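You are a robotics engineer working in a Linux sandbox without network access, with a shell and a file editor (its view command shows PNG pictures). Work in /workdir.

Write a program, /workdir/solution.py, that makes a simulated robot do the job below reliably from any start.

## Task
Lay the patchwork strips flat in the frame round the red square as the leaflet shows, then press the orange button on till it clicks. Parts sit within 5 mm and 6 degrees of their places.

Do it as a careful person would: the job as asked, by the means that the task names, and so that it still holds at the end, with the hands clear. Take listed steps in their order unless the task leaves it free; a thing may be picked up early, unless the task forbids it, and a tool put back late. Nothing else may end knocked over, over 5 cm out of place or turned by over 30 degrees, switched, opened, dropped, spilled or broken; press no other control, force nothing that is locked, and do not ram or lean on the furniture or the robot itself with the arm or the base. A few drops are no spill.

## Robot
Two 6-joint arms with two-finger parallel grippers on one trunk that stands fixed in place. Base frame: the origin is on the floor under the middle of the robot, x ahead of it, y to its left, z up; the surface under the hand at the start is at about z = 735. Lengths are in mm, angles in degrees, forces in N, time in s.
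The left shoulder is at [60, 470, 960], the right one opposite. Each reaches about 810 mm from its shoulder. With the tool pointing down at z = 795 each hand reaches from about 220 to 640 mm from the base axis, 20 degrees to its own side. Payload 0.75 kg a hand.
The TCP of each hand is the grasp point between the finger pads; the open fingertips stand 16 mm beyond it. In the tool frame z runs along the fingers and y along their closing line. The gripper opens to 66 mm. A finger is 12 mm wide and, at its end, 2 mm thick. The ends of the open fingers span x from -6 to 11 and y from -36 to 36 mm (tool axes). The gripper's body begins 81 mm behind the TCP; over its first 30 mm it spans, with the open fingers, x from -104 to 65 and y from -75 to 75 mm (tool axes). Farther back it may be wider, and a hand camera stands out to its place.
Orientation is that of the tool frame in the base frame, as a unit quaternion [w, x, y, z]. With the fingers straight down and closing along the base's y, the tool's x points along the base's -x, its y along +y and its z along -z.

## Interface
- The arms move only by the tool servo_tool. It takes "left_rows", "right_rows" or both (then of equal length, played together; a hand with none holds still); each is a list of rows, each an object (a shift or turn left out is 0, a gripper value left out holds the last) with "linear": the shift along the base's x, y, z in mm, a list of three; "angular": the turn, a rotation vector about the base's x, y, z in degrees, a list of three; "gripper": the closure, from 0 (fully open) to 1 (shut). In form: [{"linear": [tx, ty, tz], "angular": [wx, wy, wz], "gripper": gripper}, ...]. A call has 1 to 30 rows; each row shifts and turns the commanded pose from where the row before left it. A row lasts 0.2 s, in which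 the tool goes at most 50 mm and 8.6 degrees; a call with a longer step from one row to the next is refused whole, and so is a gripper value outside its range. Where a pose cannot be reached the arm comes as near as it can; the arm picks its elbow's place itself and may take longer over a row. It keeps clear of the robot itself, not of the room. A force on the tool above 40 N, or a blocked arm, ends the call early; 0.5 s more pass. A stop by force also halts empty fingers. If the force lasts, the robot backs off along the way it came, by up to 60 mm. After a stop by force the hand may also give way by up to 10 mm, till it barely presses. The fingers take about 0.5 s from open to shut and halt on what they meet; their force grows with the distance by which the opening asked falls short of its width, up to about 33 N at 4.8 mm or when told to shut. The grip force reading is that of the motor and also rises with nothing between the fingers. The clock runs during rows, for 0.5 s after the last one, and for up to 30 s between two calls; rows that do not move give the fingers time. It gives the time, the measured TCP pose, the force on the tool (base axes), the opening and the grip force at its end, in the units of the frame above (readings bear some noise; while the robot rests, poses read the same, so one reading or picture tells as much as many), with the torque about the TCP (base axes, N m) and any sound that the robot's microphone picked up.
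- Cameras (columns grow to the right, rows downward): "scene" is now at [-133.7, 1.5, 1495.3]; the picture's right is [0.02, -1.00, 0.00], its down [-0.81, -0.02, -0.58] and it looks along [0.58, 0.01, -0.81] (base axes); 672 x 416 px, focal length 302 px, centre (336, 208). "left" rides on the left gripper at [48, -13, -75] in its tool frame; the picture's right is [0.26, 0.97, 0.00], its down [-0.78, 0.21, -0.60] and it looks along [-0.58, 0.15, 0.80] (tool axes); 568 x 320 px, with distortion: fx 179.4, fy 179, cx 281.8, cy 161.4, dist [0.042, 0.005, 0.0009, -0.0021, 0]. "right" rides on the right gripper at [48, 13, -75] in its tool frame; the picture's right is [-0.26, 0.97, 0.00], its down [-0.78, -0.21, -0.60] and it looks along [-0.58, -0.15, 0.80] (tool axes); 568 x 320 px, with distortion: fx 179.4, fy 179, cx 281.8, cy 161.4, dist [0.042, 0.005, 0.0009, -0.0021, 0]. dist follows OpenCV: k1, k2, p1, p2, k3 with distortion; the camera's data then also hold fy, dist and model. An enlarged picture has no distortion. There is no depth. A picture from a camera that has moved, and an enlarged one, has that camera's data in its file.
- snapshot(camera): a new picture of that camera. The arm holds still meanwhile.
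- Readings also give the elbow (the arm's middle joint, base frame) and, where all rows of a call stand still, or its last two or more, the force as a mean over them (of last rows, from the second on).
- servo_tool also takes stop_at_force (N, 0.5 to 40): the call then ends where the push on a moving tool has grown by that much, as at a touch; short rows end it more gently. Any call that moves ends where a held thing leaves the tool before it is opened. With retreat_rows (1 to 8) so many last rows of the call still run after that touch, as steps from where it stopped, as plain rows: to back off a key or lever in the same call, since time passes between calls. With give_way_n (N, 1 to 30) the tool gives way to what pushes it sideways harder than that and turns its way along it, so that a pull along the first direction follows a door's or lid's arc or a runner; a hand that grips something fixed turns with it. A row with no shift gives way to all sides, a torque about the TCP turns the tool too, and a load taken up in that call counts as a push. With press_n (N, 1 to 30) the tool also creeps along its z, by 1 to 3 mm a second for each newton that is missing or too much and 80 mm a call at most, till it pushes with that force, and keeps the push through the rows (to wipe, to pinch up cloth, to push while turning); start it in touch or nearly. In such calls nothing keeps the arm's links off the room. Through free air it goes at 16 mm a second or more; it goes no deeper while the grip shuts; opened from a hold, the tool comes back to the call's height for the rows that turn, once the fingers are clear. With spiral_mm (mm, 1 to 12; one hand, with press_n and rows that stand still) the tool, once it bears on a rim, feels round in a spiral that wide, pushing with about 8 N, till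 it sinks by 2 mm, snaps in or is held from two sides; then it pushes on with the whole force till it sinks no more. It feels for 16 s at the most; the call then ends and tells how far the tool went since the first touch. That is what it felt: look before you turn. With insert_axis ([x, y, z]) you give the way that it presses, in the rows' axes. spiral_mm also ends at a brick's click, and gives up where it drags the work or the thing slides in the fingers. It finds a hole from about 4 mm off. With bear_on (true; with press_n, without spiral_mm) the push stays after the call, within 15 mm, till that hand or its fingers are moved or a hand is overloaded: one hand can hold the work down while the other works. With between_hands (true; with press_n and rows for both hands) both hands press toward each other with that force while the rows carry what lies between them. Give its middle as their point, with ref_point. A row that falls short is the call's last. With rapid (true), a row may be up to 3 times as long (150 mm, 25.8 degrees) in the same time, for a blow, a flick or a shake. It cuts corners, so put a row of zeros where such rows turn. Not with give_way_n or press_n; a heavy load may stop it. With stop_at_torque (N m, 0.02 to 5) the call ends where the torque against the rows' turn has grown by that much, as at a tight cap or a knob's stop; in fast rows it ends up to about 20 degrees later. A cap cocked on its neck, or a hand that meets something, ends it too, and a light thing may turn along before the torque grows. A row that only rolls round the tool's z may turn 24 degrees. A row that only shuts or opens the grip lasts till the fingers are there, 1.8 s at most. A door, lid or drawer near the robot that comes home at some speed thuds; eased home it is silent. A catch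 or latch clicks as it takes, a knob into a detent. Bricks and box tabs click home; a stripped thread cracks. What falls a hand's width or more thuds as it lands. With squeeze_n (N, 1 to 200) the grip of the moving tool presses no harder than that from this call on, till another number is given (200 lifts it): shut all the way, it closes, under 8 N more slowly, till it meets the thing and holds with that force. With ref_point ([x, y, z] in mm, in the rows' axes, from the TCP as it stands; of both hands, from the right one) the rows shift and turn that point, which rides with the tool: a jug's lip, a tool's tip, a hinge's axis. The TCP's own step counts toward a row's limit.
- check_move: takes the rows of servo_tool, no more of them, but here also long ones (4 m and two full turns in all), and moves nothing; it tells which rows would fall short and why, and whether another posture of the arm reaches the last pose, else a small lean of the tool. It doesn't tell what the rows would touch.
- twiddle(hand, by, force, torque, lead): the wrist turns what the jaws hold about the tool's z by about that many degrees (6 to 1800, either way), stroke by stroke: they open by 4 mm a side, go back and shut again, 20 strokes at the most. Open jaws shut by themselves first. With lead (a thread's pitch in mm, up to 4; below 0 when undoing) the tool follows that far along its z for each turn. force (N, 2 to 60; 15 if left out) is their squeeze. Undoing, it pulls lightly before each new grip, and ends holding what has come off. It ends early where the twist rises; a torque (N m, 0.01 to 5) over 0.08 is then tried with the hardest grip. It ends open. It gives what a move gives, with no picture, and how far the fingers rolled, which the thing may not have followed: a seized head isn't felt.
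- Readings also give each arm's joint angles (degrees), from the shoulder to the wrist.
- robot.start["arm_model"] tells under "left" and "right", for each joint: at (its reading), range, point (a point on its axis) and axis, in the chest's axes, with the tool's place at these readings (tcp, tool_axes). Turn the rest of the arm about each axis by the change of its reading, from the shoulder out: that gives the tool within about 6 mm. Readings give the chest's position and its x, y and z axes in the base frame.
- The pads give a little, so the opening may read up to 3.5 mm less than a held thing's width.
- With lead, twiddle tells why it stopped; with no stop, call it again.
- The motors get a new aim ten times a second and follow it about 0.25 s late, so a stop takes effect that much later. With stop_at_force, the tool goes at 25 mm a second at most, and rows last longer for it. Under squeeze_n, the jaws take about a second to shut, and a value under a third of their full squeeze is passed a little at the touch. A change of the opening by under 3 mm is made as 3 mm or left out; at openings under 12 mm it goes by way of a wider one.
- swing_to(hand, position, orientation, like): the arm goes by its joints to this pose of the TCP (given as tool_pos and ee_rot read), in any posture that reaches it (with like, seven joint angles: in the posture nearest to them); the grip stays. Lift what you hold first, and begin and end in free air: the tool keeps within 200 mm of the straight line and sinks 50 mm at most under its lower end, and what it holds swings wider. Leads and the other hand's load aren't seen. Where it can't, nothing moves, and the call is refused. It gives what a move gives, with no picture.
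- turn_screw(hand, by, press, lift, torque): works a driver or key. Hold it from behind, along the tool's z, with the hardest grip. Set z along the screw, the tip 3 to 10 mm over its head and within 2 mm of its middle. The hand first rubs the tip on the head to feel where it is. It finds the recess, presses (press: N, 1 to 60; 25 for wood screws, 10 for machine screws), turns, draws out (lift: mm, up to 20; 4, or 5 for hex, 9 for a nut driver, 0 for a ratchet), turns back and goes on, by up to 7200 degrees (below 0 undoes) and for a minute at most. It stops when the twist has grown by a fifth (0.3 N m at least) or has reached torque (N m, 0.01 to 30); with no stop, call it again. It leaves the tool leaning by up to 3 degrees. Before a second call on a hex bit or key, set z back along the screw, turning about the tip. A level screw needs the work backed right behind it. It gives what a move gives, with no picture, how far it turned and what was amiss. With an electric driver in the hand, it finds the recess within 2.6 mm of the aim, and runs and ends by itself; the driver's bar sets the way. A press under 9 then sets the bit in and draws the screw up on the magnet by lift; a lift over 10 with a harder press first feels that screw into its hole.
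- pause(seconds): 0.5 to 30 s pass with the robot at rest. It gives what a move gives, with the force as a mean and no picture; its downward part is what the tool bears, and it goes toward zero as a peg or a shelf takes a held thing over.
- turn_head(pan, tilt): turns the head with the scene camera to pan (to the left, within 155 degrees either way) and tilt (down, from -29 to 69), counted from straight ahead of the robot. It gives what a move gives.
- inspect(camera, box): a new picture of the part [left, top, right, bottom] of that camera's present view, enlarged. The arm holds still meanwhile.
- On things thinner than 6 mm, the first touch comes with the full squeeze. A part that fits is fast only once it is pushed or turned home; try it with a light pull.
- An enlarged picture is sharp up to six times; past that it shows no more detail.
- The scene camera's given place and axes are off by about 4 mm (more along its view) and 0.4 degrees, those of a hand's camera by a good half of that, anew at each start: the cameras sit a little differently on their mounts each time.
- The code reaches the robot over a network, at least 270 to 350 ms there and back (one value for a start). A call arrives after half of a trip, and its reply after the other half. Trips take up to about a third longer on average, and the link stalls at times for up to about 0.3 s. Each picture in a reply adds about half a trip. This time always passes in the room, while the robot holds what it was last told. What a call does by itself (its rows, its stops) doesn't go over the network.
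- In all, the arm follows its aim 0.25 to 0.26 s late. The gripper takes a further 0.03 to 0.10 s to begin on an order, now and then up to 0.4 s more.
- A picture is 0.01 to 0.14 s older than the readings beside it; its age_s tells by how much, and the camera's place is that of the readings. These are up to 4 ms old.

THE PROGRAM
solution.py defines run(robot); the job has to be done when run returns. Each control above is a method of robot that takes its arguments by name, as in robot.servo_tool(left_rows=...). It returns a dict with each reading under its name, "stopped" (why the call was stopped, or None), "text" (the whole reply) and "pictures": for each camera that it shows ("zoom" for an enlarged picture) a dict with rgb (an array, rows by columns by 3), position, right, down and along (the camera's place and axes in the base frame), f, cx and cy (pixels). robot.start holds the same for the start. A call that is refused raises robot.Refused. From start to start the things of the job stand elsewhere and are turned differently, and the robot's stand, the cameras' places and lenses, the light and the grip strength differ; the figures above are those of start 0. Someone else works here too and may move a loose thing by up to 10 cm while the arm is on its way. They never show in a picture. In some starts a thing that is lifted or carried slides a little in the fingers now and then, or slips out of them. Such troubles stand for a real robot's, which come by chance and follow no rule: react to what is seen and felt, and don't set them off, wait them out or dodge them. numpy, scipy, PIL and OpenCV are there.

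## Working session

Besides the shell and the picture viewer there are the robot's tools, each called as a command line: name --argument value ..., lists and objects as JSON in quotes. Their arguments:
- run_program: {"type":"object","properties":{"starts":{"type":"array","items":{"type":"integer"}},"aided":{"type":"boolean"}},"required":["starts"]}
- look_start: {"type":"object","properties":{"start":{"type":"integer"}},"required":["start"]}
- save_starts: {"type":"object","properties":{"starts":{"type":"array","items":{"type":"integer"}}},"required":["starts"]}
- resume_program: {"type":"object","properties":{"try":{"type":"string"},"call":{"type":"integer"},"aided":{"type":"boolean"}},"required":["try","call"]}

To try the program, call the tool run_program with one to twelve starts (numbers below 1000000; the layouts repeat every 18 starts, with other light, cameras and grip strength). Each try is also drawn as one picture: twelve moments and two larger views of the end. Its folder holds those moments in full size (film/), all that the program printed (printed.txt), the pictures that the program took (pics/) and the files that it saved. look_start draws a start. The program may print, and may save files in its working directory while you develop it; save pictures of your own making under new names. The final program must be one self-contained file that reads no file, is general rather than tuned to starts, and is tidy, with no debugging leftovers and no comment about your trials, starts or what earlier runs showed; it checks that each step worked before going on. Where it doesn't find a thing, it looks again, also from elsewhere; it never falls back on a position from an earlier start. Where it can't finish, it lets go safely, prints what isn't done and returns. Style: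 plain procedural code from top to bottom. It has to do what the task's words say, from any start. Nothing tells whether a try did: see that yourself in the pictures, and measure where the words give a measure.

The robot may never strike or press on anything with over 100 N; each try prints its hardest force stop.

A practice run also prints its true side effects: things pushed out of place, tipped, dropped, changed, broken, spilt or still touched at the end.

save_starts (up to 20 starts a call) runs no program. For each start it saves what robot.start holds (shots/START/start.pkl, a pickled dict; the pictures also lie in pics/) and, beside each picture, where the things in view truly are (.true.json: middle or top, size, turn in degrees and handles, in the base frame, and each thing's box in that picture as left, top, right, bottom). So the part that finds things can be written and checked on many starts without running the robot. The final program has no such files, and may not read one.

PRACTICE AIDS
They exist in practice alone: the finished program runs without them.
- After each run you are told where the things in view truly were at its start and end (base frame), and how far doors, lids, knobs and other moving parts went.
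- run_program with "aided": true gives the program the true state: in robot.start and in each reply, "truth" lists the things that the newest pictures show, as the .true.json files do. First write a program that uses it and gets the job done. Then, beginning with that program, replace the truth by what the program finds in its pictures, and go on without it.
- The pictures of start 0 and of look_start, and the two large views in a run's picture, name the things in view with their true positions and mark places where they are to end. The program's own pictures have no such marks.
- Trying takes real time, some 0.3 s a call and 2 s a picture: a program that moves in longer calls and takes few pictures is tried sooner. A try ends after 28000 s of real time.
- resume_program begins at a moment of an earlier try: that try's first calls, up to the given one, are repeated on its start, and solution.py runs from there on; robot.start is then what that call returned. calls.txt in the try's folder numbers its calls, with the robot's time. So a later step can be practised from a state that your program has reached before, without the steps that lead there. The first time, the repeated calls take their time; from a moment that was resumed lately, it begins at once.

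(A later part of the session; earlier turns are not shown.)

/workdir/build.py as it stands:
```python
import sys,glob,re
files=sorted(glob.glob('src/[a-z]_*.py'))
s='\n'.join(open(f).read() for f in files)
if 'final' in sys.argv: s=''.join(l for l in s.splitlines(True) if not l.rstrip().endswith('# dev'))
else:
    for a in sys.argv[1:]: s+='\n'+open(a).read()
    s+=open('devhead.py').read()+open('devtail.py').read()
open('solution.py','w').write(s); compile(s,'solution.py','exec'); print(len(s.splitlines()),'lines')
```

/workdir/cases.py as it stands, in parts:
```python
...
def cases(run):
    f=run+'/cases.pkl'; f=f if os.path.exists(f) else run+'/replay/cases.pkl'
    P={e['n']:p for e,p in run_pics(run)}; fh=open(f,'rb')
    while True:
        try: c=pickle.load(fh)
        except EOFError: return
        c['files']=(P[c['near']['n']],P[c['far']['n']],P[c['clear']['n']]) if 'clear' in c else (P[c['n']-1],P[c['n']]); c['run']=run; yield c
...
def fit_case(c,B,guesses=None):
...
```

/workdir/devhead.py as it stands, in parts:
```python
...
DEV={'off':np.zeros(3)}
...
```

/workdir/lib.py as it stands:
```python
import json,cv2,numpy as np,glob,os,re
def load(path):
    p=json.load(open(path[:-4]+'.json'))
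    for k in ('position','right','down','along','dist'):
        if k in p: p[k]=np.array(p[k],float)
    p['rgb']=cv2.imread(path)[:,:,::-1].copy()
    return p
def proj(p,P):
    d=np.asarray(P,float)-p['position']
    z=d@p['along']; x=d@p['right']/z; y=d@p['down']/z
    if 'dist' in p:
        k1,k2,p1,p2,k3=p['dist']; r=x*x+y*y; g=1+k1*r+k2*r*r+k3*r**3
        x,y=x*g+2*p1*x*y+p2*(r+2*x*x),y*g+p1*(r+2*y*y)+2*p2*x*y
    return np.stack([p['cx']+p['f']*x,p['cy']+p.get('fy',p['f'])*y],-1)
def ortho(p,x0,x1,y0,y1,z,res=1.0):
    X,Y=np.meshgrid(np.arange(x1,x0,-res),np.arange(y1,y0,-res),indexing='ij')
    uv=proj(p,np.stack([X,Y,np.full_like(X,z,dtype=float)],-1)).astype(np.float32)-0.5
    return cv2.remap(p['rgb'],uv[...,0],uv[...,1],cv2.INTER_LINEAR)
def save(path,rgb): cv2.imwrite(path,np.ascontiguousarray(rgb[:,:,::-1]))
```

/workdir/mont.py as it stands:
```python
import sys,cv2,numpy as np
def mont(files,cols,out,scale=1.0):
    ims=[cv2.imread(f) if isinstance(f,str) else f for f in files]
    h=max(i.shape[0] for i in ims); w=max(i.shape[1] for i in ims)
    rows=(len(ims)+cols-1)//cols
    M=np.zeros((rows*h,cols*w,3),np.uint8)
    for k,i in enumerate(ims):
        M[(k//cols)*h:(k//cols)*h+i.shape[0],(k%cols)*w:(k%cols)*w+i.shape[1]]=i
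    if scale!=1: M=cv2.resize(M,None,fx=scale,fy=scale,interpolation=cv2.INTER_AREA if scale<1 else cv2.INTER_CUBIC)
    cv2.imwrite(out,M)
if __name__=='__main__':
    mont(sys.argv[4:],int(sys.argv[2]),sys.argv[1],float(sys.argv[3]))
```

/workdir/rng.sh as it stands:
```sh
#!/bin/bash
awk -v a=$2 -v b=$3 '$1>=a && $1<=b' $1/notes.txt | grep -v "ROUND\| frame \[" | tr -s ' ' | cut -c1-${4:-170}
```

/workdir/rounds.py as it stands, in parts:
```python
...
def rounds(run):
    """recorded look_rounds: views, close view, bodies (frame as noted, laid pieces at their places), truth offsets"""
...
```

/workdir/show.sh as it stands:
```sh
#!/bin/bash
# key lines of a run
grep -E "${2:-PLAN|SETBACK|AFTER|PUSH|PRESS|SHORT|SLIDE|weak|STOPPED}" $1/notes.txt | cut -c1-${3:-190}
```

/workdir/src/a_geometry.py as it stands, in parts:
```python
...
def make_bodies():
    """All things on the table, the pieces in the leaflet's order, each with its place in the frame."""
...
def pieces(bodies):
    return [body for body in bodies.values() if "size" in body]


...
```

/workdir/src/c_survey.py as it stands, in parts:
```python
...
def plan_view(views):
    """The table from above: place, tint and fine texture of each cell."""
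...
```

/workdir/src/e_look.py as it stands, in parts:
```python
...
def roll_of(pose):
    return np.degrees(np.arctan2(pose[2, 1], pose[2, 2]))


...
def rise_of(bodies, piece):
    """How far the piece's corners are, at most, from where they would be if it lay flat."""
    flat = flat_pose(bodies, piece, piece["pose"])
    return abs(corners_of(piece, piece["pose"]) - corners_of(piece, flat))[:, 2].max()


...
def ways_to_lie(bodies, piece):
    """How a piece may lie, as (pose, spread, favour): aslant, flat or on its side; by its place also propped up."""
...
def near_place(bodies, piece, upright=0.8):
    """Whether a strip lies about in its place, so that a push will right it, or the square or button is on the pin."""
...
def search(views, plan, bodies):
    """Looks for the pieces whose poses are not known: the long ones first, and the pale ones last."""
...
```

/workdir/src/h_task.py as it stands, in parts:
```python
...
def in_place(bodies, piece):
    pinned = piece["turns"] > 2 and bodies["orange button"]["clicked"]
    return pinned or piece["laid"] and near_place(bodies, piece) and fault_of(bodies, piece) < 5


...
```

```bash
cd /workdir && cat cases.py devhead.py devtail.py t56.py; ls runs | tr '\n' ' '; du -sh runs; df -h . | tail -1
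```

```text
from dev import *
import os
def cases(run):
    f=run+'/cases.pkl'; f=f if os.path.exists(f) else run+'/replay/cases.pkl'
    P={e['n']:p for e,p in run_pics(run)}; fh=open(f,'rb')
    while True:
        try: c=pickle.load(fh)
        except EOFError: return
        c['files']=(P[c['near']['n']],P[c['far']['n']],P[c['clear']['n']]) if 'clear' in c else (P[c['n']-1],P[c['n']]); c['run']=run; yield c
def setup(c,B):
    for k,(p,s) in c['poses'].items(): B[k].update(pose=p,sure=s)
    return [dict(c[k],rgb=load(f)['rgb'].astype(np.float32)) for k,f in zip(('near','far'),c['files'])]
def fit_case(c,B,guesses=None):
    near,far=setup(c,B); piece=B[c['piece']]; tool=c['tool']; origin=tool[:3,3]
    hand, still = c['doubt'] * np.diag([2, 2, 2, 0.7, 0.7, 0.7]), np.zeros((6, 6))
    marks = [(near, body, np.c_[-hand, still]) for body in located(B, but=piece) if body["sure"]]
    marks.append((dict(far, covers=far["covers"][::2]), fingertips(c, tool), np.c_[hand, still]))
    fits=[]
    if 'clear' in c: far=dict(c['clear'],rgb=load(c['files'][2])['rgb'].astype(np.float32))
    for pose,spread,favour in guesses or c['guesses']:
        own = np.c_[hand if c["held"] else still, recentred(spread, pose, origin)]
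        links = [(near, dict(piece, pose=pose), own - np.c_[hand, still]),(far, dict(piece, pose=pose), own)]
        u,t = fit_edges(marks + links, located(B), origin)
        fits.append(dict(tool=moved(tool, hand @ u[:6]),pose=about(origin, own @ u) @ pose,marks=support(t[:len(marks)]),support=support(t[-2:]),favour=favour,nfar=len(t[-1])))
    return fits


# ---- dev helpers
def dev_truth(body):
    for t in BOT.truth or []:
        w=t['name'].split()[0]
        if (body['name']=='frame' and w=='patchwork') or ('size' in body and w==body['colour'] and (w in('red','orange') or abs(max(t['size'])-body['size'][0])<3)): return t
DEV={'off':np.zeros(3)}
def dev_err(body,pose):
    t=dev_truth(body)
    if t is None: return ''
    per=360/body.get('turns',4)
    return 'ERR %s yaw %.1f tilt %.0f/%s'%(pose[:3,3]-t['centre']-DEV['off'],(yaw_of(pose)-t['yaw']+per/2)%per-per/2,np.degrees(np.arccos(min(1,pose[2,2]))),t['tilt'])
def dev_draw(view,bodies,k=1.5):
    im=cv2.resize((255*(view['rgb']/255)**.7).astype(np.uint8),None,fx=k,fy=k,interpolation=cv2.INTER_CUBIC)
    eye=view['pose'][:3,3]
    for b in bodies:
        if b['name']=='leaflet': continue
        m,h,n,_=outline(eye,b)
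        ok=~hidden(eye,m,[o for o in bodies if o is not b]+[c for c in view['covers'] if c['name']!=b['name']],2.5)
        A=(project(view,m-h*.4)+.5)*k-.5; B=(project(view,m+h*.4)+.5)*k-.5
        for a,c in zip(A[ok],B[ok]):
            if abs(a).max()<4000 and abs(c).max()<4000: cv2.line(im,tuple((a*16).astype(int)),tuple((c*16).astype(int)),(255,0,255) if b.get('mark') else (0,255,255),1,cv2.LINE_AA,4)
    return im[:,:,::-1]
def dev_look(job,arm,piece,look,far,fits,best,n):
    near=look['near']; tool=look['fingers']['pose']
    T=best['trusts']; f=lambda l:'%.2f/%d'%(support(l),sum(map(len,l)))
    note('    look',twist_between(tool,best['tool']),'marks',f(T[:n-1]),'fing',f(T[n-1:n]),*(['piece',f(T[-2:-1]),f(T[-1:]),'g',best['guess'],[round(float(x['support']),2) for x in fits],twist_between(piece['pose'] if not arm['held'] else best['tool']@arm['grip'],best['pose']),dev_err(piece,best['pose'])] if piece else []))
    ch=best['tool']@inverse(tool); B=located(job['bodies'],but=piece)+([dict(piece,pose=best['pose'],mark=1)] if piece else [])+[dict(look['fingers'],pose=best['tool'])]
    cv=lambda v:[dict(c,pose=ch@c['pose']) for c in v['covers']]
    cv2.imwrite('look%04d.jpg'%BOT.n,np.hstack([dev_draw(dict(near,pose=ch@near['pose'],covers=cv(near)),B,1.3),dev_draw(dict(far,covers=cv(far)),B,1)[:416]]) if far['rgb'].shape[0]>=416 else np.hstack([dev_draw(dict(near,pose=ch@near['pose'],covers=cv(near)),B,1.3)[:far['rgb'].shape[0]],dev_draw(dict(far,covers=cv(far)),B,1)]))
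def dev_round(job,close):
    B=job['bodies']; t=dev_truth(B['frame']); out=[]
    if t: DEV['off']=np.r_[B['frame']['pose'][:2,3]-t['centre'][:2],0]
    for p in pieces(B):
        if near_place(B,p):
            d=(inverse(B['frame']['pose'])@p['pose'])[:3,3]-p['place'][:3,3]; per=360/p['turns']
            y=(yaw_of(p['pose'])-yaw_of(place_of(B,p))+per/2)%per-per/2; q=dev_truth(p)
            out.append('%s%d(%.1f %.1f %.1fd%s)'%(p['colour'][:2],p['size'][0],d[0],d[1],y,'' if p['sure'] else ' UP'))
            if q and t:
                e=apply(turn(z=-yaw_of(B['frame']['pose'])),np.array(q['centre'])-[*t['centre'][:2],MAT_Z])-p['place'][:3,3]
                if np.abs(e-d).max()>1.4: out[-1]+='!%s'%e
    note('ROUND frame',B['frame']['pose'][:2,3],yaw_of(B['frame']['pose']),' '.join(out))
    cv2.imwrite('round%04d.jpg'%BOT.n,dev_draw(close,located(B)))

def dev_step(job,arm,piece,label):
    B=job['bodies']; P=place_of(B,piece); keep=BOT.truth; BOT.truth=BOT.last.get('truth'); q,t=dev_truth(piece),dev_truth(B['frame']); BOT.truth=keep
    out=[]
    if arm['held']: out+=['think',(inverse(P)@true_pose(arm)@arm['grip'])[:3,3]]
    if q and t:
        per=360/piece['turns']; F=shift(*t['centre'][:2],MAT_Z)@turn(z=yaw_of(B['frame']['pose']))
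        out+=['true',apply(inverse(F@piece['place']),q['centre']),'yaw %.1f tilt %s'%((q['yaw']-yaw_of(P)+per/2)%per-per/2,q['tilt'])]
    note('   >',label,*out,'F',arm['force'])
def dev_case(job,arm,piece,doubt,look,clear,guesses):
    near,far=look['near'],look['far']
    q=dev_truth(piece) if piece else None
    c=dict(n=BOT.n,doubt=doubt,piece=piece and piece['name'],poses={k:(b['pose'],b['sure']) for k,b in job['bodies'].items()},tool=look['fingers']['pose'],clear={k:v for k,v in clear.items() if k!='rgb'},opening=arm['opening'],held=bool(arm['held']),
      near={k:v for k,v in near.items() if k!='rgb'},far={k:v for k,v in far.items() if k!='rgb'},guesses=guesses if piece else None,truth=q,off=DEV['off'],grip=arm.get('grip'))
    _pickle.dump(c,open('cases.pkl','ab'))


# ---- dev only
import pickle as _pickle, time as _time
LOG=[]; _run=run; _OUT=open('notes.txt','w'); _T0=_time.time()
np.set_printoptions(precision=1,suppress=True,linewidth=200)
class _Proxy:
    def __init__(s,r): s._r=r; s.start=r.start; s.Refused=r.Refused; s.n=0; s.truth=r.start.get('truth'); s.last=r.start
    def __getattr__(s,name):
        def call(**kw):
            out=getattr(s._r,name)(**kw); s.n+=1
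            if out.get('pictures') and 'truth' in out: s.truth=out['truth']
            if 'left_tool_pos' in out: s.last=out
            LOG.append(dict(n=s.n,name=name,kw=kw,out={k:v for k,v in out.items() if k!='pictures'}))
            if out.get('stopped'): note('STOPPED',out['stopped'])
            return out
        return call
def note(*a):
    print(BOT.n,*[round(float(x),2) if isinstance(x,(float,np.floating)) else x for x in a],file=_OUT,flush=True)
def run(robot):
    global BOT
    BOT=_Proxy(robot); open('source.py','w').write(open('solution.py').read())
    if 'left' not in (robot.start.get('pictures') or {}): BOT.start=dict(robot.start,pictures={c:BOT.snapshot(camera=c)['pictures'][c] for c in('left','right')})
    try: _run(BOT)
    finally:
        _pickle.dump(LOG,open('log.pkl','wb')); print('calls',BOT.n,'real',round(_time.time()-_T0),'cpu',round(_time.process_time()))
from cases import *
n=0
for r in sorted(glob.glob('runs/02[4-9]_*')+glob.glob('runs/030_*')):
    last=None
    try: C=list(cases(r))
    except Exception as e: continue
    for c in C:
        if not c['piece'] or c['held'] or 'strip' not in c['piece'] or not c['truth'] or c['n']==last: continue
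        last=c['n']; B=make_bodies()
        for k,(p,s) in c['poses'].items(): B[k].update(pose=p,sure=s)
        p=B[c['piece']]
        if near_place(B,p,-1):
            n+=1
            if c['truth']['tilt']>3: print(r[5:],c['n'],c['piece'][:10],c['doubt'],c['truth']['tilt'],apply(inverse(place_of(B,p)),np.array(c['truth']['centre'])+c['off']).round(),end=' | ')
print(n)
002_start1 003_start0 004_start0 004_start1 004_start2 004_start3 004_start4 004_start5 004_start6 004_start7 004_start8 005_start2 006_start2 006_start9 007_start10 007_start11 007_start12 007_start13 007_start14 007_start15 007_start16 007_start17 007_start9 008_start0 008_start3 009_start0 010_start0 011_start0 011_start5 012_start0 013_start0 013_start5 014_start0 014_start5 015_start5 016_start5 017_start0 018_start5 019_start5 019_start9 020_start23 020_start5 021_start0 021_start7 022_start15 022_start7 023_start15 023_start25 023_start33 023_start7 024_start1 024_start10 024_start11 024_start2 024_start3 024_start4 024_start5 024_start6 024_start8 024_start9 025_start10 025_start12 025_start13 025_start14 025_start16 025_start17 025_start2 025_start4 025_start5 025_start7 025_start8 025_start9 026_start11 026_start14 026_start15 026_start18 026_start19 026_start21 026_start24 026_start28 026_start29 026_start4 026_start7 026_start9 027_start112 027_start20 027_start223 027_start26 027_start30 027_start31 027_start333 027_start34 027_start35 027_start41 027_start460 027_start5072 028_start30 029_start30 030_start36 030_start37 030_start39 030_start40 030_start42 030_start43 030_start45 030_start47 030_start48 030_start50 030_start53 030_start64 13G	runs
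/dev/vda        252G   14G   68G  17% /
```

```bash
cd /workdir && cat > t57.py <<'E'
import dev,sys
from rounds import *
dev.note=lambda *a:None; dev.dev_err=lambda *a:''
class BOT: n=0
dev.BOT=BOT
for r in sys.argv[1:]:
    R=next(rounds(r)); B=R['B']; V=R['views'](); T={}
    for e in pickle.load(open(r+'/log.pkl','rb'))[:R['n']]:
        for t in e['out'].get('truth') or []: T[(t['name'].split()[0],int(round(max(t['size']))))]=t
    search(V,plan_view(V),B); out=[]
    for p in pieces(B):
        t=T.get((p['colour'],int(p['size'][0])))
        if p['pose'] is None: out.append(p['name']+' NONE'); continue
        if t:
            e=p['pose'][:3,3]-t['centre']
            if np.linalg.norm(e[:2])>6 or (p['sure'] and t['tilt']>4): out.append('%s %s tilt %s sure %s'%(p['name'],e.round(),t['tilt'],p['sure']))
    print(r,'unsure',sum(not p['sure'] for p in pieces(B)),out,flush=True)
E
cat > exp/stop_sq.py <<'E'
_next_step=next_step
def next_step(job):
    DEV['k']=DEV.get('k',0)+1
    if DEV['k']>1 and all(in_place(job['bodies'],p) for p in pieces(job['bodies'])[:5]) or DEV['k']>12: return False
    return _next_step(job)
E
python3 build.py exp/stop_sq.py
(OMP_NUM_THREADS=1 nohup python3 t57.py runs/030_* runs/027_* runs/026_* > o1.txt 2>&1 &) ; sleep 100; cat o1.txt
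```

```text
2105 lines
runs/030_start36 unsure 3 ['blue 80 mm strip [ 9.  6. -5.] tilt 19 sure False']
runs/030_start37 unsure 5 ['red square [-7. -8.  3.] tilt 0 sure False', 'yellow 40 mm strip [-6. -5.  0.] tilt 0 sure True', 'pink 60 mm strip [-6. -6.  0.] tilt 0 sure True', 'teal 60 mm strip [-5. -6.  0.] tilt 0 sure True', 'blue 80 mm strip [-5. -6.  0.] tilt 0 sure True', 'cream 80 mm strip [-7. -6.  0.] tilt 0 sure True', 'yellow 100 mm strip [-4. -5. -2.] tilt 7 sure False', 'green 100 mm strip [-6. -6.  0.] tilt 0 sure True', 'purple 120 mm strip [-6. -6.  0.] tilt 0 sure True', 'pink 120 mm strip [-6. -5.  0.] tilt 0 sure True', 'white 140 mm strip [-6. -5.  0.] tilt 0 sure True', 'blue 140 mm strip [-5. -6.  0.] tilt 0 sure True', 'teal 160 mm strip [-6. -6.  0.] tilt 10 sure False', 'yellow 160 mm strip [-6. -7. -1.] tilt 4 sure False', 'cream 180 mm strip [-6. -5.  0.] tilt 0 sure True']
runs/030_start39 unsure 2 ['red square [ 3. -8.  0.] tilt 0 sure True', 'yellow 40 mm strip [ 4. -9.  0.] tilt 0 sure True', 'pink 60 mm strip [  3. -10.   0.] tilt 0 sure True', 'teal 60 mm strip [ 5. -8.  0.] tilt 0 sure True', 'blue 80 mm strip [  5. -10.   0.] tilt 0 sure True', 'cream 80 mm strip [ 2. -9. -0.] tilt 6 sure False', 'yellow 100 mm strip [ 5. -9. -1.] tilt 6 sure False', 'green 100 mm strip [  2. -10.   0.] tilt 0 sure True', 'purple 120 mm strip [  3. -10.   0.] tilt 0 sure True', 'pink 120 mm strip [ 4. -8.  0.] tilt 0 sure True', 'white 140 mm strip [ 2. -9.  0.] tilt 0 sure True', 'blue 140 mm strip [ 6. -9.  0.] tilt 0 sure True', 'teal 160 mm strip [ 4. -9.  0.] tilt 0 sure True', 'yellow 160 mm strip [ 2. -9.  0.] tilt 0 sure True', 'cream 180 mm strip [ 5. -9.  0.] tilt 0 sure True']
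runs/030_start40 unsure 2 ['red square [-7.  5.  0.] tilt 0 sure True', 'yellow 40 mm strip [-5.  6.  0.] tilt 0 sure True', 'pink 60 mm strip [-7.  5.  0.] tilt 0 sure True', 'teal 60 mm strip [-0.  8. -2.] tilt 11 sure False', 'cream 80 mm strip [-9.  7.  0.] tilt 0 sure True', 'yellow 100 mm strip [-3.  7.  0.] tilt 0 sure True', 'green 100 mm strip [-9.  5.  0.] tilt 0 sure True', 'purple 120 mm strip [-8.  4.  0.] tilt 0 sure True', 'pink 120 mm strip [-4.  6.  0.] tilt 0 sure True', 'white 140 mm strip [-8.  6.  0.] tilt 0 sure True', 'yellow 160 mm strip [-9.  5.  0.] tilt 0 sure True', 'cream 180 mm strip [ 0.  7. -2.] tilt 3 sure False']
runs/030_start42 unsure 3 ['red square [ 3. -8.  0.] tilt 0 sure True', 'yellow 40 mm strip [ 2. -8.  0.] tilt 0 sure True', 'pink 60 mm strip [ 3. -8.  0.] tilt 0 sure True', 'teal 60 mm strip [  1. -10.   0.] tilt 0 sure True', 'blue 80 mm strip [ 3. -8.  0.] tilt 0 sure True', 'cream 80 mm strip [ 3. -9.  0.] tilt 0 sure True', 'yellow 100 mm strip [ -1. -11.   3.] tilt 0 sure False', 'green 100 mm strip [  4. -10.   0.] tilt 0 sure True', 'purple 120 mm strip [ 3. -9.  0.] tilt 0 sure True', 'pink 120 mm strip [ 1. -8.  0.] tilt 0 sure True', 'white 140 mm strip [ 3. -8.  0.] tilt 0 sure True', 'blue 140 mm strip [  2. -10.   0.] tilt 0 sure True', 'teal 160 mm strip [ 3. -8.  0.] tilt 0 sure True', 'yellow 160 mm strip [ 4. -9.  0.] tilt 0 sure True', 'cream 180 mm strip [ -1. -13.   3.] tilt 0 sure False']
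runs/030_start43 unsure 2 ['blue 140 mm strip [ 3.  2. -2.] tilt 90 sure True']
runs/030_start45 unsure 2 ['red square [ -1. -14.   0.] tilt 0 sure True', 'yellow 40 mm strip [ -0. -14.   0.] tilt 0 sure True', 'pink 60 mm strip [  1. -16.   0.] tilt 0 sure True', 'teal 60 mm strip [ -0. -17.   0.] tilt 0 sure True', 'blue 80 mm strip [  1. -16.   0.] tilt 0 sure True', 'cream 80 mm strip [  0. -18.   0.] tilt 0 sure True', 'yellow 100 mm strip [ -0. -16.   0.] tilt 0 sure True', 'green 100 mm strip [  1. -19.  -0.] tilt 10 sure False', 'purple 120 mm strip [  2. -19.   0.] tilt 0 sure True', 'pink 120 mm strip [ -1. -15.   0.] tilt 0 sure True', 'white 140 mm strip [ -0. -16.   0.] tilt 0 sure True', 'blue 140 mm strip [ -4. -16.  -1.] tilt 5 sure False', 'teal 160 mm strip [  1. -17.   0.] tilt 0 sure True', 'yellow 160 mm strip [  1. -18.   0.] tilt 0 sure True', 'cream 180 mm strip [ -1. -16.   0.] tilt 0 sure True']
runs/030_start47 unsure 3 ['yellow 100 mm strip [-7.  2.  3.] tilt 0 sure False', 'cream 180 mm strip [-6.  4.  2.] tilt 0 sure False']
runs/030_start48 unsure 3 []
```

resume_program --try "030_start47" --call 261 --aided true

```text
start 47: the program ran to its end; ended at 904 s after 223 calls; force stops 0; side effects: none; picture: runs/031_start47/film.png
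truly, at the start (base frame, mm): patchwork frame middle [565.0, -120.0, 755.0], turned -89.0 degrees; red centre square middle [411.0, -235.0, 749.0], turned 9.0 degrees; yellow patchwork strip middle [522.0, 135.0, 749.0], turned -54.0 degrees; pink patchwork strip middle [480.0, -291.0, 749.0], turned 139.0 degrees; teal patchwork strip middle [611.0, 269.0, 749.0], turned 130.0 degrees; blue patchwork strip middle [646.0, 63.0, 749.0], turned 114.0 degrees; cream patchwork strip middle [625.0, -504.0, 749.0], turned 107.0 degrees; yellow patchwork strip middle [350.0, 168.0, 749.0], turned -82.0 degrees; green patchwork strip middle [365.0, -450.0, 749.0], turned 96.0 degrees; purple patchwork strip middle [571.0, -330.0, 749.0], turned -87.0 degrees; pink patchwork strip middle [412.0, 72.0, 749.0], turned -90.0 degrees; white patchwork strip middle [416.0, -342.0, 749.0], turned -89.0 degrees; blue patchwork strip middle [687.0, 220.0, 749.0], turned 110.0 degrees; teal patchwork strip middle [598.0, 110.0, 749.0], turned -89.0 degrees; yellow patchwork strip middle [493.0, -445.0, 749.0], turned -88.0 degrees; cream patchwork strip middle [575.0, 348.0, 743.0], turned 177.0 degrees
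truly, at the end (base frame, mm): patchwork frame middle [452.0, -121.0, 755.0], turned -89.0 degrees; red centre square middle [452.0, -122.0, 756.0], turned 91.0 degrees; yellow patchwork strip middle [482.0, -121.0, 756.0], turned -89.0 degrees; pink patchwork strip middle [465.0, -151.0, 756.0], turned -179.0 degrees; teal patchwork strip middle [422.0, -132.0, 756.0], turned 91.0 degrees; blue patchwork strip middle [453.0, -91.0, 756.0], turned -179.0 degrees; cream patchwork strip middle [625.0, -504.0, 749.0], turned 107.0 degrees; yellow patchwork strip middle [350.0, 168.0, 749.0], turned -82.0 degrees; green patchwork strip middle [365.0, -450.0, 749.0], turned 96.0 degrees; purple patchwork strip middle [571.0, -330.0, 749.0], turned -87.0 degrees; pink patchwork strip middle [412.0, 72.0, 749.0], turned -90.0 degrees; white patchwork strip middle [416.0, -342.0, 749.0], turned -89.0 degrees; blue patchwork strip middle [687.0, 220.0, 749.0], turned 109.0 degrees; teal patchwork strip middle [597.0, 109.0, 749.0], turned -89.0 degrees; yellow patchwork strip middle [493.0, -445.0, 749.0], turned -88.0 degrees; cream patchwork strip middle [575.0, 348.0, 743.0], turned 177.0 degrees
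Not done. Not in place: cream 80 mm strip, yellow 100 mm strip, green 100 mm strip, purple 120 mm strip, pink 120 mm strip, white 140 mm strip, blue 140 mm strip, teal 160 mm strip, yellow 160 mm strip, cream 180 mm strip, purple 180 mm strip, green 200 mm strip, orange button
calls 223 real 730 cpu 57
```

```bash
cd /workdir && pkill -f t57.py; python3 - <<'E'
s=open('t57.py').read()
s=s.replace("    for p in pieces(B):\n        t=T.get","    off=np.median([p['pose'][:3,3]-T[(p['colour'],int(p['size'][0]))]['centre'] for p in pieces(B) if p['pose'] is not None and (p['colour'],int(p['size'][0])) in T],0)\n    for p in pieces(B):\n        t=T.get").replace("-t['centre']\n","-t['centre']-off\n")
open('t57.py','w').write(s)
E
(OMP_NUM_THREADS=1 nohup python3 t57.py runs/030_* runs/026_start1* > o1.txt 2>&1 &) ; (OMP_NUM_THREADS=1 nohup python3 t57.py runs/027_* runs/026_start[2-9]* > o2.txt 2>&1 &) ; ./show.sh runs/031_start47 "SQUARE|turned|AFTER|SETBACK|PUSH|ROUND|PLAN|STAND" 190
```

```text
11 ROUND frame [ 448.4 -118.9] 1.0 re40(-0.4 -0.7 -26.1d) ye40(5.3 -3.9 -13.9d) pi60(-2.5 -9.5 -2.8d) te60(-6.5 1.7 -7.1d)
35 SQUARE -26.08
35 STAND right [ 448.7 -119.7  773.   -70.1    0.     0. ] 0.0
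45    > turned true [-0. -1.  0.] yaw -26.0 tilt 0 F [-8.3 -7.4  1.3]
46    > turned true [-0. -1.  0.] yaw -25.0 tilt 0 F [-5.9 -2.1  4.2]
53 AFTER red square False [5.4 5.1 6.2 0. ] 0.91
56 ROUND frame [ 448.4 -118.9] 1.0 re40(-0.5 -0.6 -23.3d) ye40(5.4 -4.0 -14.2d) pi60(-2.5 -9.4 -2.5d) te60(-6.5 1.7 -7.1d)
56 SQUARE -23.26
56 STAND right [ 449.2 -118.5  773.    22.7    0.     0. ] 0.0
66    > turned true [-0. -1.  0.] yaw -24.1 tilt 0 F [-3.9 -3.2  8.4]
67    > turned true [0. 0. 0.] yaw -8.1 tilt 0 F [-10.1  -7.5   2.3]
74 AFTER red square False [2.  2.1 2.2 0. ] 0.95
77 ROUND frame [ 448.5 -118.8] 1.01 re40(-0.3 -0.1 -7.3d) ye40(5.3 -4.0 -14.2d) pi60(-2.5 -9.4 -2.6d) te60(-6.5 1.8 -7.0d)
77 SQUARE -7.31
77 STAND right [ 449.  -119.5  773.   -51.3    0.     0. ] 0.0
86    > turned true [0. 0. 0.] yaw -8.1 tilt 0 F [-8.  -6.5  4.4]
87    > turned true [0. 0. 0.] yaw -3.1 tilt 0 F [5.5 4.8 7.2]
94 AFTER red square True [ 0.8  0.5  1.2 -0. ] 0.91
97 ROUND frame [ 448.5 -118.7] 1.01 re40(-0.4 -0.0 -2.9d) ye40(5.3 -4.0 -14.0d) pi60(-2.5 -9.4 -2.5d) te60(-6.5 1.8 -7.1d)
97 PUSH teal 60 mm strip 0 [ 9.9  2.6 -1.   0. ]
97 STAND right [ 407.5 -129.5  771.     1.     0.     0. ] 0.0
113 AFTER teal 60 mm strip True [-0.   2.  -1.9  0. ] 0.92
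116 ROUND frame [ 448.9 -118.6] 1.01 re40(-0.3 -0.1 -1.1d) ye40(5.3 -3.9 -14.0d) pi60(-1.0 -9.4 -2.5d) te60(-0.0 2.0 -0.3d)
116 PUSH pink 60 mm strip 0 [10.7  1.3 -0.6 -0. ]
116 STAND right [ 459.6 -159.6  771.    91.     0.     0. ] 0.0
133 AFTER pink 60 mm strip True [-0.3 -1.   1.1 -0. ] 0.92
136 ROUND frame [ 448.9 -118.5] 1.0 re40(-0.4 -0.1 -0.7d) ye40(5.5 0.6 -10.6d)![7.  1.4 0. ] pi60(0.9 0.3 -0.2d) te60(-0.1 2.1 -0.0d)
136 PUSH yellow 40 mm strip 0 [8.7 0.6 1.8 0. ]
136 STAND right [ 489.1 -117.8  771.1 -179.     6.     0. ] 0.11
153 AFTER yellow 40 mm strip True [-1.1  0.3 -0.1  0. ] 0.84
156 ROUND frame [ 448.9 -118.5] 1.01 re40(-0.7 -0.2 -1.0d) ye40(-1.4 -0.3 -1.3d) pi60(0.8 0.1 -0.5d) te60(-0.8 2.2 -0.6d)
156 PLAN blue 80 mm strip left mat cost 13.81 direct inf grip [ 30.5 180.  -42. ] slant -8 roll 0 [ 427.4 -131.4]
185 AFTER blue 80 mm strip False True 0.83
190 ROUND frame [ 448.8 -118.5] 1.01 re40(-0.2 -0.2 -0.9d) ye40(-1.4 -0.2 -1.5d) pi60(0.6 0.1 -0.4d) te60(-0.8 2.2 -0.6d)
190 PLAN blue 80 mm strip right frame cost -0.03 direct -0.03 grip [4.6 0.  7. ] slant 0 roll 0 [448.3 -88.5]
220 AFTER blue 80 mm strip True [-0.9  0.4 -0.4  0. ] 0.82
223 ROUND frame [ 448.8 -118.6] 1.02 re40(-0.8 -0.8 -0.4d) ye40(-0.6 -1.0 -1.0d) pi60(1.0 -0.6 -0.1d)![ 2.5 -0.2  0. ] te60(-0.4 -0.9 0.2d) bl80(0.6 -1.0 -0.0d)
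```

```bash
cd /workdir && sleep 200; cat o1.txt o2.txt
```

```text
runs/030_start36 unsure 3 ['blue 80 mm strip [10.  3. -5.] tilt 19 sure False']
runs/030_start37 unsure 5 []
runs/030_start39 unsure 2 []
runs/030_start40 unsure 2 []
runs/030_start42 unsure 3 []
runs/030_start43 unsure 2 ['blue 140 mm strip [ 2.  1. -2.] tilt 90 sure True']
runs/030_start45 unsure 2 []
runs/030_start47 unsure 3 []
runs/030_start48 unsure 3 []
runs/030_start50 unsure 2 []
runs/030_start53 unsure 2 []
runs/030_start64 unsure 5 []
runs/026_start11 unsure 3 []
runs/026_start14 unsure 2 []
runs/026_start15 unsure 2 []
runs/026_start18 unsure 4 ['blue 80 mm strip [10.  3. -5.] tilt 19 sure False']
runs/026_start19 unsure 4 []
runs/027_start112 unsure 2 []
runs/027_start20 unsure 0 []
runs/027_start223 unsure 3 []
runs/027_start26 unsure 3 []
runs/027_start30 unsure 2 []
runs/027_start31 unsure 2 []
runs/027_start333 unsure 2 []
runs/027_start34 unsure 2 []
runs/027_start35 unsure 2 []
runs/027_start41 unsure 1 []
runs/027_start460 unsure 5 []
runs/027_start5072 unsure 2 []
runs/026_start21 unsure 2 []
runs/026_start24 unsure 4 []
runs/026_start28 unsure 5 []
runs/026_start29 unsure 2 []
runs/026_start4 unsure 2 []
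runs/026_start7 unsure 3 ['cream 80 mm strip [ 6. -1. -1.] tilt 7 sure False', 'blue 140 mm strip [-6.  1.  2.] tilt 90 sure False']
runs/026_start9 unsure 2 []
```

```bash
cd /workdir && cat > t58.py <<'E'
import dev,sys
from cases import *
dev.note=lambda *a:None
n=bad=0
for r in sys.argv[1:]:
    last=None
    for c in cases(r):
        if not c['piece'] or c['held'] or 'strip' not in c['piece'] or c['n']==last: continue
        last=c['n']; B=make_bodies()
        for k,(p,s) in c['poses'].items(): B[k].update(pose=p,sure=s)
        p=B[c['piece']]
        tilt=c['truth']['tilt'] if c['truth'] else None
        if near_place(B,p,-1) and (p['ring']==4 or (tilt or 0)>3):
            F=fit_case(c,B,ways_to_lie(B,p)); m=[f['support']+.5*f['marks']+f['favour'] for f in F]; k=int(np.argmax(m))
            p['pose']=F[k]['pose']; flat=rise_of(B,p)<3; n+=1
            flats=[rise_of(B,dict(p,pose=f['pose']))<3 for f in F]
            margin=max([a for a,b in zip(m,flats) if b],default=0)-max([a for a,b in zip(m,flats) if not b],default=0)
            if not flat or (tilt or 0)>3 or margin<.06: print(r[5:],c['n'],c['piece'][:10],'tilt',tilt,'flat',flat,'k',k,'margin %.2f'%margin,np.round([f['support'] for f in F],2),'roll %.0f'%roll_of(p['pose']),flush=True)
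print(n)
E
(OMP_NUM_THREADS=1 nohup python3 t58.py runs/030_* > o1.txt 2>&1 &) ; OMP_NUM_THREADS=1 timeout 560 python3 t58.py runs/027_* > o2.txt 2>&1; cat o1.txt o2.txt
```

```text
030_start36 797 green 200  tilt None flat True k 2 margin 0.03 [0.83 0.58 0.77 0.52 0.63 0.81 0.78 0.64] roll -1
030_start37 707 yellow 160 tilt 13 flat False k 7 margin -0.23 [0.7  0.71 0.44 0.56 0.49 0.41 0.72 0.79] roll 16
030_start37 713 yellow 160 tilt 13 flat False k 7 margin -0.19 [0.79 0.83 0.52 0.58 0.49 0.53 0.76 0.83] roll 16
030_start37 831 cream 180  tilt 0 flat True k 2 margin 0.02 [0.7  0.48 0.66 0.37 0.61 0.69 0.75 0.54] roll -0
030_start37 905 green 200  tilt None flat False k 4 margin -0.04 [0.85 0.67 0.73 0.6  0.82 0.67 0.6  0.69] roll 0
030_start37 927 green 200  tilt None flat False k 4 margin -0.12 [0.85 0.77 0.61 0.65 0.78 0.68 0.83 0.71] roll 0
030_start39 773 cream 180  tilt 0 flat True k 2 margin 0.06 [0.69 0.56 0.68 0.34 0.63 0.68 0.71 0.66] roll -0
030_start39 834 green 200  tilt None flat False k 4 margin -0.08 [0.89 0.81 0.7  0.71 0.83 0.75 0.81 0.81] roll 1
030_start39 854 green 200  tilt None flat False k 4 margin -0.12 [0.87 0.83 0.65 0.63 0.83 0.64 0.68 0.64] roll 0
030_start39 941 green 200  tilt None flat False k 4 margin -0.05 [0.89 0.71 0.75 0.65 0.85 0.73 0.84 0.74] roll 0
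030_start40 977 green 200  tilt None flat False k 6 margin -0.01 [0.78 0.57 0.72 0.62 0.72 0.65 0.87 0.61] roll -30
030_start42 561 yellow 160 tilt 0 flat True k 2 margin 0.03 [0.78 0.74 0.75 0.58 0.49 0.52 0.8  0.85] roll 2
030_start43 637 blue 140 m tilt 180 flat True k 2 margin 0.30 [0.91 0.59 0.88 0.54 0.43 0.41 0.71 0.59] roll -1
030_start43 825 green 200  tilt None flat False k 4 margin -0.06 [0.89 0.77 0.79 0.74 0.89 0.77 0.83 0.71] roll -0
030_start45 717 yellow 160 tilt 38 flat False k 6 margin -0.06 [0.8  0.77 0.78 0.56 0.47 0.5  0.96 0.58] roll -36
030_start45 897 yellow 160 tilt 0 flat True k 2 margin 0.06 [0.87 0.85 0.84 0.65 0.77 0.84 0.82 0.53] roll 2
030_start45 1178 purple 180 tilt None flat False k 0 margin -0.04 [0.89 0.67 0.68 0.43 0.51 0.54 0.8  0.54] roll -6
030_start48 937 cream 180  tilt 0 flat True k 2 margin 0.04 [0.82 0.64 0.75 0.51 0.7  0.77 0.78 0.76] roll 0
030_start48 1027 green 200  tilt None flat True k 2 margin 0.05 [0.8  0.57 0.79 0.58 0.79 0.76 0.58 0.7 ] roll 0
030_start53 289 pink 60 mm tilt 90 flat True k 2 margin 0.22 [0.83 0.6  0.8  0.55 0.63 0.54 0.23 0.27] roll 0
030_start53 383 pink 60 mm tilt 90 flat True k 2 margin 0.23 [0.89 0.64 0.83 0.57 0.65 0.66 0.57 0.38] roll -0
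030_start53 389 pink 60 mm tilt 90 flat True k 1 margin 0.25 [0.86 0.85 0.48 0.61 0.66 0.35 0.34] roll -0
030_start53 392 pink 60 mm tilt 90 flat True k 1 margin 0.22 [0.85 0.82 0.44 0.6  0.65 0.39 0.27] roll -0
030_start53 417 pink 60 mm tilt 90 flat True k 2 margin 0.32 [0.88 0.6  0.84 0.54 0.52 0.57 0.36 0.36] roll -0
030_start53 643 pink 60 mm tilt 90 flat True k 2 margin 0.19 [0.82 0.61 0.82 0.61 0.65 0.68 0.46 0.25] roll -0
030_start53 760 cream 80 m tilt 14 flat False k 4 margin -0.13 [0.46 0.44 0.42 0.4  0.6  0.38 0.38 0.42] roll -0
030_start53 794 cream 80 m tilt 14 flat False k 0 margin -0.27 [0.92 0.53 0.48 0.5  0.7  0.48 0.5  0.45] roll -2
030_start53 797 cream 80 m tilt 14 flat False k 0 margin -0.26 [0.94 0.59 0.51 0.51 0.67 0.47 0.48 0.47] roll -2
030_start53 855 pink 60 mm tilt 90 flat True k 2 margin 0.31 [0.91 0.64 0.86 0.55 0.55 0.6  0.42 0.53] roll -0
030_start53 942 cream 80 m tilt 15 flat False k 4 margin -0.12 [0.51 0.47 0.45 0.41 0.62 0.36 0.45 0.42] roll -0
030_start53 1019 cream 80 m tilt 13 flat True k 2 margin 0.00 [0.66 0.52 0.53 0.42 0.25 0.42 0.61 0.66] roll 1
030_start53 1040 cream 80 m tilt 13 flat True k 2 margin 0.13 [0.5  0.4  0.45 0.39 0.24 0.27 0.4  0.38] roll -0
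030_start53 1060 cream 80 m tilt 13 flat True k 2 margin 0.14 [0.48 0.48 0.45 0.38 0.27 0.3  0.38 0.4 ] roll -0
030_start53 1066 cream 80 m tilt 13 flat True k 1 margin 0.17 [0.46 0.5  0.41 0.27 0.38 0.37 0.41] roll 1
030_start53 1070 cream 80 m tilt 13 flat True k 1 margin 0.06 [0.58 0.47 0.41 0.39 0.35 0.36 0.38] roll 1
030_start53 1257 pink 60 mm tilt 90 flat True k 2 margin 0.17 [0.87 0.82 0.83 0.79 0.65 0.53 0.48 0.59] roll 0
030_start53 1309 pink 60 mm tilt 90 flat True k 2 margin 0.16 [0.8  0.83 0.8  0.76 0.66 0.58 0.37 0.23] roll 0
027_start112 703 green 200  tilt None flat False k 0 margin -0.10 [0.8  0.68 0.53 0.5  0.6  0.64 0.71 0.67] roll -1
027_start20 860 yellow 160 tilt 0 flat True k 2 margin 0.04 [0.77 0.74 0.72 0.63 0.53 0.51 0.8  0.67] roll 2
027_start20 986 green 200  tilt None flat False k 4 margin -0.01 [0.76 0.59 0.71 0.59 0.77 0.74 0.62 0.64] roll 0
027_start223 649 blue 140 m tilt 180 flat True k 2 margin 0.36 [0.94 0.59 0.94 0.58 0.41 0.41 0.71 0.67] roll -1
027_start223 849 green 200  tilt None flat False k 4 margin -0.09 [0.92 0.78 0.74 0.71 0.88 0.79 0.76 0.84] roll 1
027_start223 872 green 200  tilt None flat False k 4 margin -0.01 [0.8  0.54 0.7  0.5  0.77 0.6  0.7  0.67] roll 0
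027_start26 702 cream 180  tilt 2 flat False k 5 margin -0.09 [0.96 0.57 0.83 0.45 0.86 0.96 0.79 0.89] roll 0
027_start26 721 cream 180  tilt 0 flat True k 2 margin 0.05 [0.79 0.54 0.77 0.47 0.76 0.7  0.78 0.62] roll -0
027_start26 789 green 200  tilt None flat False k 5 margin -0.05 [0.89 0.75 0.79 0.67 0.73 0.89 0.78 0.7 ] roll 0
027_start30 454 yellow 100 tilt 12 flat False k 5 margin -0.16 [0.65 0.64 0.57 0.57 0.51 0.77 0.75 0.74] roll -0
027_start30 460 yellow 100 tilt 12 flat False k 5 margin -0.12 [0.82 0.75 0.57 0.64 0.59 0.74 0.53 0.66] roll 0
027_start30 463 yellow 100 tilt 12 flat False k 5 margin -0.17 [0.84 0.82 0.54 0.66 0.61 0.76 0.6  0.55] roll 0
027_start31 699 cream 180  tilt 0 flat True k 2 margin 0.03 [0.75 0.51 0.69 0.36 0.63 0.73 0.77 0.62] roll -0
027_start31 765 green 200  tilt None flat False k 5 margin -0.05 [0.85 0.71 0.74 0.63 0.73 0.84 0.82 0.67] roll -0
027_start333 843 green 200  tilt None flat False k 0 margin -0.05 [0.68 0.61 0.47 0.53 0.57 0.52 0.6  0.54] roll 2
027_start34 623 cream 180  tilt 2 flat True k 2 margin 0.00 [0.88 0.54 0.84 0.45 0.75 0.89 0.77 0.72] roll -0
027_start34 685 green 200  tilt None flat False k 4 margin -0.04 [0.82 0.66 0.73 0.59 0.83 0.7  0.75 0.71] roll 0
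027_start34 704 green 200  tilt None flat False k 4 margin -0.17 [0.87 0.78 0.65 0.76 0.87 0.73 0.82 0.73] roll 1
027_start41 609 yellow 160 tilt 20 flat False k 7 margin -0.28 [0.85 0.72 0.52 0.72 0.43 0.48 0.71 0.92] roll 23
027_start41 629 yellow 160 tilt 21 flat False k 7 margin -0.14 [0.85 0.77 0.62 0.35 0.61 0.6  0.83 0.88] roll 23
027_start41 649 yellow 160 tilt 24 flat False k 7 margin -0.22 [0.84 0.79 0.57 0.66 0.55 0.54 0.74 0.91] roll 25
027_start41 668 yellow 160 tilt 17 flat True k 2 margin 0.00 [0.83 0.7  0.7  0.63 0.7  0.72 0.65 0.83] roll 2
027_start41 674 yellow 160 tilt 17 flat False k 7 margin -0.04 [0.63 0.88 0.71 0.62 0.64 0.61 0.66 0.88] roll 20
027_start41 734 cream 180  tilt 0 flat True k 2 margin 0.02 [0.85 0.48 0.8  0.46 0.82 0.82 0.63 0.84] roll 1
027_start41 795 green 200  tilt None flat False k 4 margin -0.08 [0.76 0.55 0.62 0.56 0.74 0.62 0.66 0.63] roll -0
027_start460 1161 yellow 160 tilt 0 flat True k 2 margin 0.01 [0.7  0.71 0.69 0.63 0.48 0.47 0.81 0.61] roll 1
027_start460 1220 cream 180  tilt 0 flat True k 2 margin 0.02 [0.86 0.62 0.81 0.6  0.83 0.79 0.68 0.84] roll 1
027_start460 1309 green 200  tilt None flat True k 2 margin 0.04 [0.82 0.59 0.78 0.55 0.76 0.81 0.82 0.6 ] roll -1
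63
```

```bash
cd /workdir && cat > t59.py <<'E'
from cases import *
r,n=sys.argv[1],int(sys.argv[2])
for c in cases(r):
    if c['n']==n:
        ims=[load(f)['rgb'] for f in c['files']]
        ims=[cv2.resize((255*(i/255)**.7).astype(np.uint8),None,fx=k,fy=k,interpolation=cv2.INTER_CUBIC) for i,k in zip((ims[0],ims[2]),(2,1.69))]
        w=min(i.shape[1] for i in ims)
        cv2.imwrite('pics/m.png',np.vstack([i[:,:w] for i in ims])[:,:,::-1]); break
E
python3 t59.py runs/030_start40 977; ./rng.sh runs/030_start40 955 985 200
```

```text
955 shut 18.3 depth 6.44
956 travel 37 0.0
960 look [ 0.6 0.5 -0.2 -0.3 -0.1 0.2] marks 0.79/170 fing 0.00/0 piece 0.92/27 0.73/12 g 0 [0.86, 0.94] [ 1.7 0.2 0.3 -0.1 0.4 0.4] 
961 miss [ 1.1 -0.9 6.6 0. -0.3 -0.1] -2.3
962 miss [0.2 0.5 2.7 0.2 0.1 0.1] -1.1
964 look [-0. 0.1 -0.3 -0.1 0.1 -0.2] marks 0.83/178 fing 0.00/0 piece 0.81/26 0.89/12 g 0 [0.83, 0.87] [ 0.3 -0.1 0.2 -0.2 -0. -0.1] 
965 miss [ 1.1 -0.7 2.7 -0.2 -0.4 0.1] -1.5
966 miss [0. 0.9 0.1 0.2 0. 0.1] -0.3
966 > low 10.0 think [ 0. 8.5 10.1] F [-1.5 -0.1 -0.3]
967 miss [ 0.5 2.3 -1.7 0.4 0.1 0.2] -1.4
967 > snug think [ 0.5 -1.1 8.2] F [-1.1 2.2 -1.4]
968 miss [ 0.9 0.4 -1.7 -0.1 -0.2 -0.1] 0.8
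969 miss [ 0.3 0.7 -0.6 -0.2 -0.1 0. ] -1.5
969 > easy think [ 0.4 -0.6 8.4] F [ 5.8 -7.2 -1.5]
970 > free F [-0.5 0.5 0. ]
975 travel 24 0.0
977 look [ 0.1 0.3 -0.2 -0. 0.1 0.1] marks 0.62/254 fing 0.67/15 piece 0.81/36 0.66/50 g 2 [0.78, 0.57, 0.72, 0.62, 0.72, 0.66] [-0.7 0.1 0.1 0.3 0. -0.1] 
977 AFTER green 200 mm strip True [ 0.2 -0.7 0.7 0. ] 0.72
980 rival green 200 mm strip 0.67 0.12 True [0.1 0.1 0. ] 
980 PLAN orange button left frame cost 0.16 direct 0.16 grip [ 6.1 0. 14. ] slant 0 roll 0 [418. -1.]
980 travel 13 0.0
983 look [-1. 1.7 1.1 0.1 0.3 0.1] marks 0.88/17 fing 0.89/23 piece 0.82/18 0.90/18 g 1 [0.89, 0.86] [ 0.5 -0.1 -0.1 0.1 -0. 0.1] 
984 miss [-1.7 0.9 -0.9 0.3 0. -0.1] -0.2
```

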